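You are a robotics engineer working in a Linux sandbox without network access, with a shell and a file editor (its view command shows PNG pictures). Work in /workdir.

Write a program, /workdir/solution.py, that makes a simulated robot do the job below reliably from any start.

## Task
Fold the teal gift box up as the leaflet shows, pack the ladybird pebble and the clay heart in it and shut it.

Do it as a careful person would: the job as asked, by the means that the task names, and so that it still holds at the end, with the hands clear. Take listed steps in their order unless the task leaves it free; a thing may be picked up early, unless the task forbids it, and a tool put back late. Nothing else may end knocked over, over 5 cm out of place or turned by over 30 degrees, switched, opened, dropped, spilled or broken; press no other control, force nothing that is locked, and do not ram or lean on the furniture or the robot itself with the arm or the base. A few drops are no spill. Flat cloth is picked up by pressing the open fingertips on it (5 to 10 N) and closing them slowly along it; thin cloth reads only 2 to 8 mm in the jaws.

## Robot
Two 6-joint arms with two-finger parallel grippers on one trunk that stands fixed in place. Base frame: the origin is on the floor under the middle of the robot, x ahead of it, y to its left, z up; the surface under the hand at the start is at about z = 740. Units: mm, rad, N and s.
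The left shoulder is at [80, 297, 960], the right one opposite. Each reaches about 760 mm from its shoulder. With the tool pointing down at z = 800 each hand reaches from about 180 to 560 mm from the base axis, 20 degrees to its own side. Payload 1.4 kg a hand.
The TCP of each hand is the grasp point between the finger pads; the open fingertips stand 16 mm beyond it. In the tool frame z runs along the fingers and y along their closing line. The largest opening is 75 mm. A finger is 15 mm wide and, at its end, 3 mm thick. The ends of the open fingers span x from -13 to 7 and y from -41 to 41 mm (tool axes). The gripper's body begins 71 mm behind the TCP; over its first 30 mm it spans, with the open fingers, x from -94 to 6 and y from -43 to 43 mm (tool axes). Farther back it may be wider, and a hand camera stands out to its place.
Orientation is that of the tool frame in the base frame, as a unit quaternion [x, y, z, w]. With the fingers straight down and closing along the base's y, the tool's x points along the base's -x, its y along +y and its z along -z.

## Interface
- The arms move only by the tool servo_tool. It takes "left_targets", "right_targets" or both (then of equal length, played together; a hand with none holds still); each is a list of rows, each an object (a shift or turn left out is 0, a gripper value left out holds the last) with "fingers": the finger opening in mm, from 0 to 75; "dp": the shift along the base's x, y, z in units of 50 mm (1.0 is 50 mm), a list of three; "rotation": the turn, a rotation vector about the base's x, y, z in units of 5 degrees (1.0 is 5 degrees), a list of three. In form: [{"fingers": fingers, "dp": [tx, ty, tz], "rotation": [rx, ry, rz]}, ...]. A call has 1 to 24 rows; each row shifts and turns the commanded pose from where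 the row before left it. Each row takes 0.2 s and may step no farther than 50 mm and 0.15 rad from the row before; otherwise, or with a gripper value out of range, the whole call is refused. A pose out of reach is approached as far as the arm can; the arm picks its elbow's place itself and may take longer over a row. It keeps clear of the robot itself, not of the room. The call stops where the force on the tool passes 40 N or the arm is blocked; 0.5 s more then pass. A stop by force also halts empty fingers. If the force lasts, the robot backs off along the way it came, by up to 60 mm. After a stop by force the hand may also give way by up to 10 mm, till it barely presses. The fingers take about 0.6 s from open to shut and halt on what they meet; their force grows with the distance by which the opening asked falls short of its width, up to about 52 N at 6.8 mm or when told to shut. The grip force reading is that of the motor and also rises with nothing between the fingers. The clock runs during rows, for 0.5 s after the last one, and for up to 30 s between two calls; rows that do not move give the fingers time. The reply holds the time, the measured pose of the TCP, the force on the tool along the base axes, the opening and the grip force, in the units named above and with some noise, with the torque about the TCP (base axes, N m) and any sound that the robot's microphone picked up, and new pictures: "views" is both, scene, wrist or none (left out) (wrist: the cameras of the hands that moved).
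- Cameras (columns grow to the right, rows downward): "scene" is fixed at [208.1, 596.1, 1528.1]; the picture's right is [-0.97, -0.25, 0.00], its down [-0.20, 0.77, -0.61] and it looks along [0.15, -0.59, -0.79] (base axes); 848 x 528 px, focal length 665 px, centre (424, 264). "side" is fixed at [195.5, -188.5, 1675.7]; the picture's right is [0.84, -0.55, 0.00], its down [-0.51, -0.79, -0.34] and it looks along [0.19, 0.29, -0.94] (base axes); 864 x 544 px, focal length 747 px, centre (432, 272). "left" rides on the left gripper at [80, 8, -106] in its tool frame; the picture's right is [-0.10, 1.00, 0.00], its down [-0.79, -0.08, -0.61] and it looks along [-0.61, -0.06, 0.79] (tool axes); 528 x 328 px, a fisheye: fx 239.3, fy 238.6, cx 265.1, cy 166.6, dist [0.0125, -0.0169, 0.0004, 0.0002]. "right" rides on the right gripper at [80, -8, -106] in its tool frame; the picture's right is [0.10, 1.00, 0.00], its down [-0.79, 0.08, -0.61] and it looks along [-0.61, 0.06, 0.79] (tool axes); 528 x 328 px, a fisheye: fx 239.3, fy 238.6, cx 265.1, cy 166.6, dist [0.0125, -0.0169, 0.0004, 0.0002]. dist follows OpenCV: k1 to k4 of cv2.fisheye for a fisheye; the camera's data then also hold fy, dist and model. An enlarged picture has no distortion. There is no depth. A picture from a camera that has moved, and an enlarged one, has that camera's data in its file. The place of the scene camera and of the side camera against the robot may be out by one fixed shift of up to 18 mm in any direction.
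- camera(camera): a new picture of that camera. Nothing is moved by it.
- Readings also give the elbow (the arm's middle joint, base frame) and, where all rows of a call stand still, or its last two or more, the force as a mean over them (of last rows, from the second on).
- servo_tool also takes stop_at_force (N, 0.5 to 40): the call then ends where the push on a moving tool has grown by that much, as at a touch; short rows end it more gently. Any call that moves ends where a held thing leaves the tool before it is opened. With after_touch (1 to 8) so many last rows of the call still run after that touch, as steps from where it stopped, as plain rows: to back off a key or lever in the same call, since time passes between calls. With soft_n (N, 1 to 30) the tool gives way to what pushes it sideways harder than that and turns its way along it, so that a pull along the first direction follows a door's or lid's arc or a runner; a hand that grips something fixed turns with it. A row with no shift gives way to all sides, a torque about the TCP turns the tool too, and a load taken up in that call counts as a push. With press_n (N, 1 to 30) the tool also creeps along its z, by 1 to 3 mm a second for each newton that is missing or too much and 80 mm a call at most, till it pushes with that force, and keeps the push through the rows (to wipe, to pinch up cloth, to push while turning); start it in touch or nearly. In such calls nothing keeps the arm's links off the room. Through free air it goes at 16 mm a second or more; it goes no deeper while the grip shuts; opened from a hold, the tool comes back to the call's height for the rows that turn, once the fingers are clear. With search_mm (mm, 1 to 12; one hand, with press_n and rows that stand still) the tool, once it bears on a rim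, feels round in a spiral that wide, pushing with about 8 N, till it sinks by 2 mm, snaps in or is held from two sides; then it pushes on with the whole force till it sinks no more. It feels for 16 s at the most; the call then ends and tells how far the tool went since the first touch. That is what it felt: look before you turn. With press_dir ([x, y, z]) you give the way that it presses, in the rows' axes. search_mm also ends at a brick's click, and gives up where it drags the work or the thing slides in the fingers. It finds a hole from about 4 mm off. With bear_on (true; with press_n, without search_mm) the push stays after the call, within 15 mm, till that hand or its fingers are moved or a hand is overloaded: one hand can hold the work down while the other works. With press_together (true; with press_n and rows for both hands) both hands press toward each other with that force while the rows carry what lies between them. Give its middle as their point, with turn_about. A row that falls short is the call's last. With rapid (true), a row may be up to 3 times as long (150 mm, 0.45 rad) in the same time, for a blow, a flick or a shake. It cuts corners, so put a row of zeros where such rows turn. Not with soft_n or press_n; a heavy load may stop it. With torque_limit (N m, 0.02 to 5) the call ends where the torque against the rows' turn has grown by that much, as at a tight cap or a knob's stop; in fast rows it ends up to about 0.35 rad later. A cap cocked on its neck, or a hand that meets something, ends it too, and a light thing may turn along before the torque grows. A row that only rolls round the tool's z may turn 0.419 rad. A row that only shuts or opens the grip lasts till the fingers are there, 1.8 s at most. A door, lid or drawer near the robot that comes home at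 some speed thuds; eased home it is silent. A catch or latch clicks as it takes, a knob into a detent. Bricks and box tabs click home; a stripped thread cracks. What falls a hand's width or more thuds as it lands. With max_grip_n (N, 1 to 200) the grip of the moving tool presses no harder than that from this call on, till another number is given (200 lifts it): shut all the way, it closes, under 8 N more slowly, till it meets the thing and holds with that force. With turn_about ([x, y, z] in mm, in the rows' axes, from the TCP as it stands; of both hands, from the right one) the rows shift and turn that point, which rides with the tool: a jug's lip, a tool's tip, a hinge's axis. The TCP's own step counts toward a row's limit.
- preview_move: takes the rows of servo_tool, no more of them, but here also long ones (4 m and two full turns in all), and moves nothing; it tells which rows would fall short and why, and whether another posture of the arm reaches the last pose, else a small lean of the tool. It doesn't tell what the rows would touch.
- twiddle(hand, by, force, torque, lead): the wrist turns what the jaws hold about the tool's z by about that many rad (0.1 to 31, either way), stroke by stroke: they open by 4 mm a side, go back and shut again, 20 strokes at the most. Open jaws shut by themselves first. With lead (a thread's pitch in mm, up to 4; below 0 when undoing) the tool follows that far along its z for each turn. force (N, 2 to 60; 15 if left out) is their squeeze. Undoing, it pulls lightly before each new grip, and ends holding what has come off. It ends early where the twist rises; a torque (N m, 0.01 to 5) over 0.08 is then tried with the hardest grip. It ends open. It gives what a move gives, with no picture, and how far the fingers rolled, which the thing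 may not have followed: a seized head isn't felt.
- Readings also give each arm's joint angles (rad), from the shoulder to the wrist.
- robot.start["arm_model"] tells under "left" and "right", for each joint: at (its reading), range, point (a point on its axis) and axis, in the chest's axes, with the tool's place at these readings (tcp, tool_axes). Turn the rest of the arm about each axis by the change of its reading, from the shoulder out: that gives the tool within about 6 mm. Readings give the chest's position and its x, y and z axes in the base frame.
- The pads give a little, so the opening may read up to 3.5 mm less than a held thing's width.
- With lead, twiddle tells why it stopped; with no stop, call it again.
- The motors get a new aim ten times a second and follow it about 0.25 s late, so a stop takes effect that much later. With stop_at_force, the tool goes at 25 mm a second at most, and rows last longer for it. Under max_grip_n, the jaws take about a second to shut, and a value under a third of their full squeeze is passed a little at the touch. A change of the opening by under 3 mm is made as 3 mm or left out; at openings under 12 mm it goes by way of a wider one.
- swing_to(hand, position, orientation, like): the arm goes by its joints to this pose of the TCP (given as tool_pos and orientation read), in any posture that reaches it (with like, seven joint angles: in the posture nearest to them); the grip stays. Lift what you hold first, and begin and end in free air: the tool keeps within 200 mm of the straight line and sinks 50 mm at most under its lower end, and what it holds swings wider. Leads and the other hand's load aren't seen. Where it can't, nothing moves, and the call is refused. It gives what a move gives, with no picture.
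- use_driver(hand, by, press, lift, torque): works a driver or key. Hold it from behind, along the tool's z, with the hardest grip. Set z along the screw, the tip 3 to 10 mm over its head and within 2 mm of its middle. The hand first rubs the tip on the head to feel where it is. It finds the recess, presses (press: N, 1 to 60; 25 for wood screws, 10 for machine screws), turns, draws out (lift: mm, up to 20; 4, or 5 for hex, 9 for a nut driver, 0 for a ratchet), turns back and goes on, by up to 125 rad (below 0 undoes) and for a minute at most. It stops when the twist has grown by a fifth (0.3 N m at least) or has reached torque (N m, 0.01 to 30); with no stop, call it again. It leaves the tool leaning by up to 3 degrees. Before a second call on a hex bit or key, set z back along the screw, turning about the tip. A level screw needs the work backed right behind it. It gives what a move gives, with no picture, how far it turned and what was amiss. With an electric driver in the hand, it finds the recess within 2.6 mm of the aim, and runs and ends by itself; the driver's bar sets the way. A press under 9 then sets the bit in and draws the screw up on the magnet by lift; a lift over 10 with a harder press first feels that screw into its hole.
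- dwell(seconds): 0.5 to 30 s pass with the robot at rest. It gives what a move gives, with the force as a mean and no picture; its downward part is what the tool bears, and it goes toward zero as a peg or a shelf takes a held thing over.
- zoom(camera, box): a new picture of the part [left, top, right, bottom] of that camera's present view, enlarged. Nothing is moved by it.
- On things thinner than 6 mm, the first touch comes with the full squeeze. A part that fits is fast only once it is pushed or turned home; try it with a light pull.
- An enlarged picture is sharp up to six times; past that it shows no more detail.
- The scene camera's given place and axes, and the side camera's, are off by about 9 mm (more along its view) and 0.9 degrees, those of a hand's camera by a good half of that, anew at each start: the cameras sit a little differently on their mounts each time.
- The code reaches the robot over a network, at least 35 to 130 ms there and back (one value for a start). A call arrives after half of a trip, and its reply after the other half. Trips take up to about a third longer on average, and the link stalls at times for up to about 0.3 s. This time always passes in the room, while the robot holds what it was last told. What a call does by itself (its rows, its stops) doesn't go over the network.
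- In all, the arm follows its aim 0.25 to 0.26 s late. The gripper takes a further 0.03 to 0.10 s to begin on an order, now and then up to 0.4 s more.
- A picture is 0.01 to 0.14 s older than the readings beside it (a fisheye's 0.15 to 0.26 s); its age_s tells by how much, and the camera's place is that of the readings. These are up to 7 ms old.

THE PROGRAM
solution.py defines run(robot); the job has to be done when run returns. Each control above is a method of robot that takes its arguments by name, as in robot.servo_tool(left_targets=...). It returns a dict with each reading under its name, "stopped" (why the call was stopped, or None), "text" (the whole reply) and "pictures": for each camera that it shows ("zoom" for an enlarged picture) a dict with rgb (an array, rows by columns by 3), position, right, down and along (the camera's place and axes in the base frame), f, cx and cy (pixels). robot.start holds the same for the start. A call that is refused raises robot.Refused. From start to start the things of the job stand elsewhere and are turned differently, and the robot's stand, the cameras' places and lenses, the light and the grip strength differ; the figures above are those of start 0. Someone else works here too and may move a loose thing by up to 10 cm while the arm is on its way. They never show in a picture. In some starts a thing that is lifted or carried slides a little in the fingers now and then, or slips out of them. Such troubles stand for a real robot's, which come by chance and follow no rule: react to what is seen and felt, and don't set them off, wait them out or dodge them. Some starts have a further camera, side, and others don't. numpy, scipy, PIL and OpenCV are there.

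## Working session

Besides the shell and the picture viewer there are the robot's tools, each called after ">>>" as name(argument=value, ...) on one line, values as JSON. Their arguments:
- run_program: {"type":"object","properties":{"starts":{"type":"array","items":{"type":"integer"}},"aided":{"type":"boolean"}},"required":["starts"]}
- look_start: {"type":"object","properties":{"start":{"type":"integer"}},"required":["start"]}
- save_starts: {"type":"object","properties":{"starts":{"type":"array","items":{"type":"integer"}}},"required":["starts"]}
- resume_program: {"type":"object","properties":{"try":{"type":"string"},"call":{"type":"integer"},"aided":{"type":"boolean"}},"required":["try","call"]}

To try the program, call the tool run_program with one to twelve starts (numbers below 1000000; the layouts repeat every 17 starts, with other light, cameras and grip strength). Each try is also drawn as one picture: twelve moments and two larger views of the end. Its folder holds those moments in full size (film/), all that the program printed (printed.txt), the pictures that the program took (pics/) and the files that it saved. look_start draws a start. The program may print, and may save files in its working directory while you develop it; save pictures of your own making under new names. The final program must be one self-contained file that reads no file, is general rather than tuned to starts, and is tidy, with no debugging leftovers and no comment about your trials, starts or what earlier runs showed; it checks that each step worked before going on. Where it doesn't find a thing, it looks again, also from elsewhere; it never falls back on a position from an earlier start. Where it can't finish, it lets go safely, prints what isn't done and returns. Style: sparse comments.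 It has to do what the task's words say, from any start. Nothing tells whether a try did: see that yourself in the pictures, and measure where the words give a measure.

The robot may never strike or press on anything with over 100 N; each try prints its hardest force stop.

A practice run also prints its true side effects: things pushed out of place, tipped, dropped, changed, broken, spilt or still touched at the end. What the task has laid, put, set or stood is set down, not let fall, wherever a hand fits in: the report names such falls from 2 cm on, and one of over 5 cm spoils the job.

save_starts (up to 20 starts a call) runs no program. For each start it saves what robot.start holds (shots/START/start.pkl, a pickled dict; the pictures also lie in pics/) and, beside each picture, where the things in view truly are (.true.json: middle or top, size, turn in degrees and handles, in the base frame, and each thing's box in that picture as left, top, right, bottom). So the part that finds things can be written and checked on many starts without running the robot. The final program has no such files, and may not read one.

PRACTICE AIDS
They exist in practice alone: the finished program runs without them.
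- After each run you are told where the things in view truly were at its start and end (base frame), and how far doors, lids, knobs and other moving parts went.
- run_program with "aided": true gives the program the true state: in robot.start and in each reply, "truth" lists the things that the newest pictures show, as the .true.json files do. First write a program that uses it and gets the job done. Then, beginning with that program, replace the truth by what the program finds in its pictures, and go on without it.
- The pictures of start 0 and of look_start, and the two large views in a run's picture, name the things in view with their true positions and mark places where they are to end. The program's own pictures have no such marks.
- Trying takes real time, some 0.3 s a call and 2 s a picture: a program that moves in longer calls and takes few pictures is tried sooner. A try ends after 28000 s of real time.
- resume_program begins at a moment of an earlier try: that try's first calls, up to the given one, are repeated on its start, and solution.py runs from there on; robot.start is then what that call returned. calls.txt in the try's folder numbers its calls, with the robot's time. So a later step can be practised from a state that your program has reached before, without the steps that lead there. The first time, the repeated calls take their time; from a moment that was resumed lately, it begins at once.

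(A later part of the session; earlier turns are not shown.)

View /workdir/v/m.png

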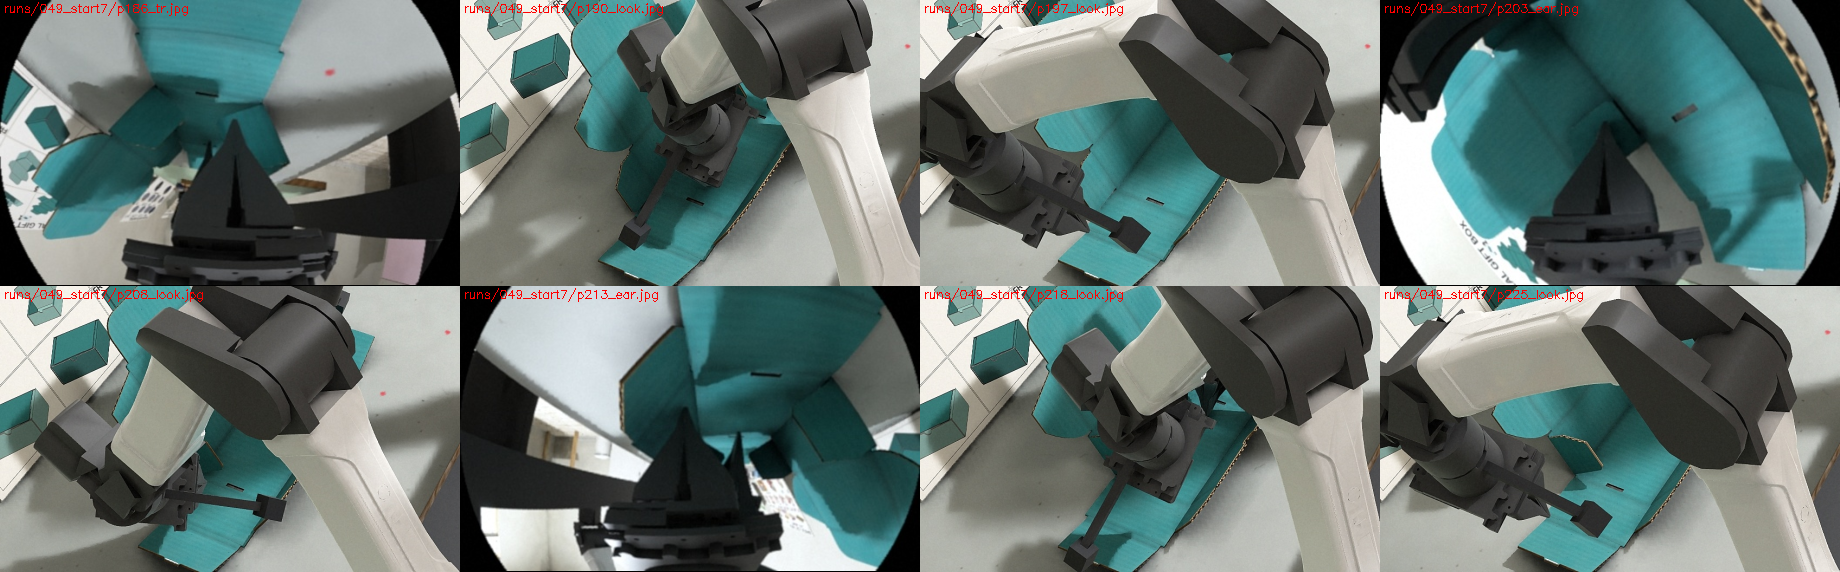

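```bash
cd /workdir && wc -l src/* dev/*.py && cat build.sh && cat src/a_arm.py
```

```text
  195 src/a_arm.py
   55 src/b_box.py
  125 src/d_hands.py
  194 src/e_job.py
  138 dev/arm.py
   60 dev/base0.py
   71 dev/base1.py
    3 dev/cal15.py
    4 dev/cal7.py
   84 dev/dbg.py
   19 dev/e1.py
   24 dev/e2.py
   35 dev/e3.py
   41 dev/fake.py
   36 dev/kin.py
   44 dev/track0.py
   12 dev/util.py
   14 dev/x1.py
   10 dev/x2.py
 1164 total
#!/bin/bash
cat src/a_arm.py src/b_box.py $(ls src/c_*.py 2>/dev/null) src/d_hands.py src/e_job.py dev/dbg.py dev/cal7.py "$@" > solution.py; python3 -c "import ast;ast.parse(open('solution.py').read())"
import re
from contextlib import suppress
from functools import cache
from itertools import product

import cv2
import numpy as np
from scipy import ndimage as ndi
from scipy.spatial.transform import Rotation

NAME = {-1: "left", 1: "right"}
TABLE = 740.0
TIP = np.array([1.0, 0.0, 16.0])
STIFFNESS = np.array([80.0, 80.0, 80.0, 10.0, 10.0, 10.0])
FRICTION = np.radians([0.2, 0.36, 0.44, 0.36, 0.24, 0.28])
SAG = np.radians([0, 0.05, 0.02, 0.45, 0.5, 0])
WEIGHTS = np.triu(np.ones((6, 6))) * np.array([0, 1.47, 0.98, 0.47, 0.4, 0.6]) * 9.81e-3

# Balls (x, y, z, radius) that cover a finger and the rest of the hand, from the fingertips.
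FINGER = np.array([(0, 0, -5, 5), (-6, 0, -17, 9), (-3, 0, -33, 9), (-23, 0, -33, 10), (-9, 3, -55, 15), (-36, 3, -55, 16), (-12, 9, -76, 19), (-48, 8, -76, 21)])
PALM = np.array([(x, y, -102, 21) for x in (-13, -45, -77) for y in (-27, 0, 27)] + [(-45, 0, -138, 35), (-45, 0, -178, 40), (22, 0, -115, 12), (48, 0, -122, 14), (88, 0, -132, 32)])

inv, norm = np.linalg.inv, np.linalg.norm


class Trouble(Exception):
    pass


def cos(deg):
    return np.cos(np.radians(deg))


def sin(deg):
    return np.sin(np.radians(deg))


def rot(v):
    return cv2.Rodrigues(np.asarray(v, float))[0]


def rotvec(R):
    return Rotation.from_matrix(R).as_rotvec()


def unit(v):
    v = np.asarray(v, float)
    return v / (norm(v, axis=-1, keepdims=True) + 1e-12)


def wrap(deg):
    return (deg + 180) % 360 - 180


def steps(a, b, size):
    return np.linspace(a, b, int(np.ceil(abs(b - a) / size)) + 1)


def frame(p=(0, 0, 0), R=np.eye(3)):
    T = np.eye(4)
    T[:3, :3], T[:3, 3] = R, p
    return T


def twist(x):
    return frame(x[:3], rot(x[3:6]))


def on_table(x, y, yaw):
    return frame([x, y, TABLE], rot([0, 0, np.radians(yaw)]))


def turn_about(point, axis, deg):
    R = rot(np.radians(deg) * np.asarray(axis))
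    return frame(point - R @ point, R)


def apply(T, P):
    return np.asarray(P, float) @ T[:3, :3].T + T[:3, 3]


def blend(A, B, s):
    return frame(A[:3, 3] + s * (B - A)[:3, 3], rot(s * rotvec(B[:3, :3] @ A[:3, :3].T)) @ A[:3, :3])


def tool(point, wrist, camera, side=1):
    """Fingertips at point, with the wrist and the camera that way from them; side -1 mirrors all in x."""
    mirror = np.array([side, 1.0, 1.0])
    z, x = -unit(wrist * mirror), camera * mirror
    x = unit(x - z * (z @ x))
    return frame(point * mirror, np.c_[x, np.cross(z, x), z])


def shifted(T, *by):
    return frame(by) @ T


def backed(T, by):
    return T @ frame([0, 0, -by])


class Arm:
    """Kinematics of one arm, as its motors read it and as it truly stands."""

    KEEP = [0, 1, 3, 4, 5, 6]

    def __init__(self, name, start):
        model, chest = start["arm_model"][name], np.array(start["chest position"])
        self.name = name
        self.at, self.range, point, axis = (np.array(model[k])[self.KEEP] for k in ("at", "range", "point", "axis"))
        self.point, self.axis = point + chest, unit(axis)
        self.tcp = frame(model["tcp"] + chest, rot(rotvec(np.array(model["tool_axes"]).T)))
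        self.errors = np.zeros(21)  # joint offsets, arm's foot, camera's mount, fingertips
        self.read(start)
        self.settle()

    def read(self, reply):
        get = lambda key: np.array(reply[f"{self.name}_{key}"])
        self.reading = frame(get("tool_pos"), Rotation.from_quat(get("orientation")).as_matrix())
        self.q = self.solve(self.reading, get("joint angles")[self.KEEP], self.nominal)[0]
        self.opening = float(get("opening"))

    def settle(self):
        self.command, self.aim_q, self.load, self.lead = self.reading, self.q, np.zeros(6), np.zeros(6)

    def nominal(self, q):
        R, t = np.eye(3), np.zeros(3)
        points, axes = np.empty((6, 3)), np.empty((6, 3))
        for j, (p, a) in enumerate(zip(self.point, self.axis)):
            points[j], axes[j] = R @ p + t, R @ a
            R = R @ rot(a * (q[j] - self.at[j]))
            t = points[j] - R @ p
        return frame(t, R) @ self.tcp, points, axes

    def true(self, q):
        T, points, axes = self.nominal(q)
        centres = np.array([points[0], points[1:3].mean(0), points[2:4].mean(0), *points[4:], apply(T, [-44, 0, -95])])
        lever = WEIGHTS @ centres - WEIGHTS.sum(1)[:, None] * points
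        torque = axes[:, 1] * lever[:, 0] - axes[:, 0] * lever[:, 1]
        T, points, axes = self.nominal(q + self.errors[:6] + SAG * torque)
        foot = frame(self.point[0]) @ twist(self.errors[6:12]) @ frame(-self.point[0])
        return foot @ T @ frame(TIP + self.errors[18:]), apply(foot, points), axes @ foot[:3, :3].T

    def solve(self, goal, q, model):
        for _ in range(30):
            T, points, axes = model(q)
            miss = np.r_[goal[:3, 3] - T[:3, 3], 200 * rotvec(goal[:3, :3] @ T[:3, :3].T)]
            if norm(miss) < 0.03:
                break
            J = np.c_[np.cross(axes, T[:3, 3] - points), 200 * axes]
            step = np.linalg.solve(J @ J.T + (20 + miss @ miss / 4) * np.eye(6), J @ miss)
            q = np.clip(q + step * min(1, 0.5 / np.abs(step).max()), *self.range.T)
        return q, norm(miss)

    def posture(self, goal):
        """Joint angles for goal, or None if the arm can't take it with room to spare."""
        out = apply(goal, [-45, 0, -182]) - self.point[0]
        q, miss = self.solve(goal, np.array([-np.arctan2(out[1], out[0]), 0.8, 1.5, 0.8, 1.57, 0]), self.true)
        spare = min(*(q - self.range[:, 0]), *(self.range[:, 1] - q))
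        bulk = apply(goal, [[88, 0, -132], [-45, 0, -110], [-45, 0, -182]])
        near_trunk = (bulk[:, 0] < [215, 240, 230]) & (bulk[:, 2] < 950)
        cramped = near_trunk.any() or norm((bulk[0] - self.point[0])[:2]) < 120
        return q if miss < 1 and spare > 0.08 and q[2] > 0.65 and not cramped else None

    def balls(self, q, opening):
        T, points, axes = self.true(q)
        finger = FINGER + (0, opening / 2, 0, 0)
        hand = np.r_[finger, finger * (1, -1, 1, 1), PALM]
        links = [apply(T, [-45, 0, -182]) + 68 * axes[4], *np.linspace(points[3], points[2], 5)]
        return np.c_[np.r_[apply(T, hand[:, :3]), links], np.r_[hand[:, 3], [40] * 6]]

    @property
    def pose(self):
        return self.true(self.q)[0]

    @property
    def aim(self):
        return self.true(self.aim_q)[0]

    def target(self, goal, load):
        """The command that brings the tips to goal and has the soft joints push there with load."""
        q = self.solve(goal, self.aim_q, self.true)[0]
        self.lead = np.clip(self.lead + 1.6 * (q - self.aim_q), -FRICTION, FRICTION)
        self.aim_q, self.load = q, load
        T, points, axes = self.true(q)
        torque = np.c_[np.cross(axes, T[:3, 3] - points), axes] @ load / 1000
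        return self.nominal(q + self.lead + torque * (1 / STIFFNESS + SAG))[0]

    def row(self, target, opening):
        old, new = self.command, self.command if target is None else target
        shift, turn = (new - old)[:3, 3], rotvec(new[:3, :3] @ old[:3, :3].T)
        part = 1 / max(1, norm(shift) / 49, norm(turn) / 0.148)
        self.command = blend(old, new, part)
        row = {"dp": (part * shift / 50).tolist(), "rotation": (part * np.degrees(turn) / 5).tolist()}
        return row if opening is None else dict(row, fingers=float(opening))
```

```bash
cd /workdir && cat src/b_box.py && cat src/d_hands.py
```

```text
CARD = 3.0
CORNER = [(47.5 + 20 * cos(a), 241 + 20 * sin(a)) for a in (0, 30, 60, 90)]

# The flat blank, x along its length and y toward the lid. name: parent, hinge point, way out from it, outline.
MIDDLE = {
    "base": (None, (0, 0), (0, 1), [(83, -49), (83, 49)]),
    "front": ("base", (0, -49), (0, -1), [(80, -110), (80, -49)]),
    "back": ("base", (0, 49), (0, 1), [(80, 49), (80, 110)]),
    "lid": ("back", (0, 110), (0, 1), [(72.3, 110), (72.3, 204.3)]),
    "tuck": ("lid", (0, 204.3), (0, 1), [(67.5, 204.3), *CORNER]),
}
PAIRED = {
    "front ear": ("front", (80, 0), (1, 0), [(80, -108.3), (100, -106.5), (125, -91.5), (125, -52.5), (80, -52.5)]),
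    "back ear": ("back", (80, 0), (1, 0), [(80, 52.5), (125, 52.5), (125, 91.5), (100, 106.5), (80, 108.3)]),
    "wing": ("lid", (72.3, 0), (1, 0), [(72.3, 112.5), (92, 119.5), (101, 126), (113, 138), (124.3, 153), (124.3, 181), (72.3, 199.6)]),
    "outer": ("base", (83, 0), (1, 0), [(83, -50.6), (144.2, -50.6), (144.2, 50.6), (83, 50.6)]),
    "top": ("outer", (144.2, 0), (1, 0), [(144.2, -46.5), (151, -46.3), (151, 46.3), (144.2, 46.5)]),
    "inner": ("top", (151, 0), (1, 0), [(151, -46.3), (210.7, -43.8), (210.7, 43.8), (151, 46.3)]),
}


class Panel:
    def __init__(self, parent, hinge, out, outline):
        self.parent, self.outline = parent, np.array(outline, float)
        self.hinge, self.out = np.array([*hinge, CARD / 2]), np.array([*out, 0.0])
        self.axis = np.cross(self.out, [0, 0, 1])
        self.normals = unit(np.roll(self.outline, -1, 0) - self.outline)[:, ::-1] * (1, -1)

    def beyond(self, P):
        return (P[..., :2] @ self.normals.T - np.sum(self.normals * self.outline, 1)).max(-1)

    def distance(self, P):
        return np.hypot(np.maximum(self.beyond(P), 0), P[..., 2] - CARD / 2)


def make_panels():
    panels = {name: Panel(*spec[:3], spec[3] + [(-x, y) for x, y in spec[3][::-1]]) for name, spec in MIDDLE.items()}
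    for side in NAME:
        for name, (parent, hinge, _, outline) in PAIRED.items():
            parent = (parent, side) if parent in PAIRED else parent
            panels[name, side] = Panel(parent, (side * hinge[0], 0), (side, 0), [(side * x, y) for x, y in outline[::side]])
    return panels


PANELS = make_panels()


def folded(angles):
    """For each panel, the transform from the flat blank to its folded place."""
    frames = {None: np.eye(4)}
    for name, panel in PANELS.items():
        frames[name] = frames[panel.parent] @ turn_about(panel.hinge, panel.axis, angles.get(name, 0))
    return frames


class Hands:
    """Moves the fingertips through poses given in the frame of the box."""

    def __init__(self, robot):
        self.robot = robot
        self.arms = {side: Arm(name, robot.start) for side, name in NAME.items()}
        self.place = np.zeros(3)
        self.angles = dict.fromkeys(list(PANELS)[1:], 0.0)
        self.obstacles = np.array([(0.0, 0, 0, 1)])
        self.clicks = 0

    @property
    def box(self):
        return on_table(*self.place)

    def call(self, name, **arguments):
        reply = getattr(self.robot, name)(**arguments)
        for arm in self.arms.values():
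            arm.read(reply)
        self.clicks += "click" in reply["text"]
        return reply

    def aim(self, side):
        return inv(self.box) @ self.arms[side].aim

    def pose(self, side):
        return inv(self.box) @ self.arms[side].pose

    def play(self, targets, carrying=False, **options):
        """targets: per side, equally many pairs of command and opening."""
        done = 0
        while done < (count := max(map(len, targets.values()))):
            rows = {NAME[side] + "_targets": [self.arms[side].row(*t) for t in pairs[done:done + 24]] for side, pairs in targets.items()}
            reply = self.call("servo_tool", **rows, **options)
            why = reply["stopped"] or "out of reach" * ("out of reach" in reply["text"])
            slip = re.search(r"row (\d+).*left the tool", reply["text"])
            done += int(slip[1]) if slip else 24
            if why and (carrying or not slip):
                for arm in self.arms.values():
                    if reply["stopped"] or arm.name + "_targets" in rows:
                        arm.settle()
                raise Trouble(f"a move was cut short ({why})")
            for side, arm in self.arms.items() if slip else ():
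                pairs = targets.get(side, [(arm.command, None)] * count)
                targets[side], arm.command = pairs + pairs[-1:] * 2, arm.reading

    def move(self, paths, step=25, **options):
        """paths: per side, poses or (pose, load) or (pose, load, opening); the hands keep in step."""
        targets = {side: [] for side in paths}
        for k in range(max(map(len, paths.values()))):
            legs, count = [], 1
            for side, path in paths.items():
                point, arm = path[min(k, len(path) - 1)], self.arms[side]
                T, load, *opening = point if isinstance(point, tuple) else (point, (0, 0, 0))
                A, B = arm.aim, self.box @ T
                F, G = arm.load, (np.r_[load, 0, 0, 0][:6].reshape(2, 3) @ self.box[:3, :3].T).ravel()
                turn = norm(rotvec(B[:3, :3] @ A[:3, :3].T))
                count = max(count, norm((B - A)[:3, 3]) / step, turn / 0.12 + norm((G - F)[:3]) / 5)
                legs.append((side, A, B, F, G, opening[0] if opening else None))
            for side, A, B, F, G, opening in legs:
                targets[side] += [(self.arms[side].target(blend(A, B, s), F + s * (G - F)), opening) for s in steps(0, 1, 1 / count)[1:]]
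        self.play(targets, **options)

    def go(self, side, *path, **options):
        self.move({side: path}, **options)

    def room(self, side, postures, opening=0, angles=None, alone=False):
        """How far the arm stays from everything, for each posture and each of its balls."""
        balls = np.array([self.arms[side].balls(q, opening) for q in postures])
        P, other = balls[..., :3], self.arms[-side]
        things = self.obstacles if alone else np.r_[self.obstacles, other.balls(other.aim_q, other.opening) + (0, 0, 0, 8)]
        frames = folded(angles or self.angles)
        gaps = [panel.distance(apply(inv(self.box @ frames[name]), P)) for name, panel in PANELS.items()]
        gaps += [P[..., 2] - TABLE, np.maximum(P[..., 0] - 170, P[..., 2] - 900)]
        gaps += [(norm(P[:, :, None] - things[:, :3], axis=-1) - things[:, 3]).min(-1)]
        return np.min(gaps, 0) - balls[..., 3]

    def route(self, side, goal, opening):
        """The shortest clear chain of postures to goal, by way of up to two others."""
        arm = self.arms[side]
        ends = [arm.aim_q, arm.posture(goal)]
        if ends[1] is None:
            raise Trouble(f"the {arm.name} arm can't reach {np.round(goal[:3, 3])}")
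        first, last = self.room(side, ends, opening)
        span = lambda a, b: norm((a - b) * (400, 400, 350, 250, 200, 110), axis=-1)

        @cache
        def lack(i, k):
            qs = nodes[i] + np.outer(steps(0, 1, 18 / (1 + span(nodes[i], nodes[k]))), nodes[k] - nodes[i])
            need = np.minimum(first - 8 + 0.08 * span(qs, ends[0])[:, None], last - 8 + 0.08 * span(qs, ends[1])[:, None])
            return max(0, (np.minimum(need, 18) - self.room(side, qs, opening)).max())

        nodes, near = list(ends), ([], [])
        if not lack(0, 1):
            return ends
        for T, group in zip((arm.aim, goal), near):
            for back, out, up in product((0, 70), (0, 70, 170), (0, 50, 120, 200)):
                q = arm.posture(shifted(T, -back, -side * out, up))
                if q is not None:
                    group.append(len(nodes))
                    nodes.append(q)
        chains = sorted(((0, i, k, 1) for i, k in product(*near)), key=lambda c: sum(span(nodes[i], nodes[k]) for i, k in zip(c, c[1:])))
        for slack in (0, 6, 12, 20):
            for chain in chains:
                if all(lack(chain[i], chain[i + 1]) <= slack for i in (0, 2, 1)):
                    return [nodes[i] for i in chain]
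        raise Trouble(f"the {arm.name} arm has no clear way")

    def swing(self, side, goal, opening=None):
        """A free move, evenly in all joints."""
        arm, targets = self.arms[side], []
        chain = self.route(side, self.box @ goal, max(arm.opening, opening or 0))
        for start, end in zip(chain, chain[1:]):
            A, B = arm.true(start)[0], arm.true(end)[0]
            count = 1 + 1.1 * max(norm((B - A)[:3, 3]) / 34, norm(rotvec(B[:3, :3] @ A[:3, :3].T)) / 0.12, np.abs(end - start).max() / 0.12)
            targets += [(arm.target(arm.true(start + s * (end - start))[0], np.zeros(6)), opening) for s in [*steps(0, 1, 1 / count)[1:], 1]]
        self.play({side: targets})

    def grip(self, side, opening, force=200):
        self.play({side: [(None, opening)] * 4}, max_grip_n=force)

    def wait(self, seconds):
        self.call("dwell", seconds=seconds)
```

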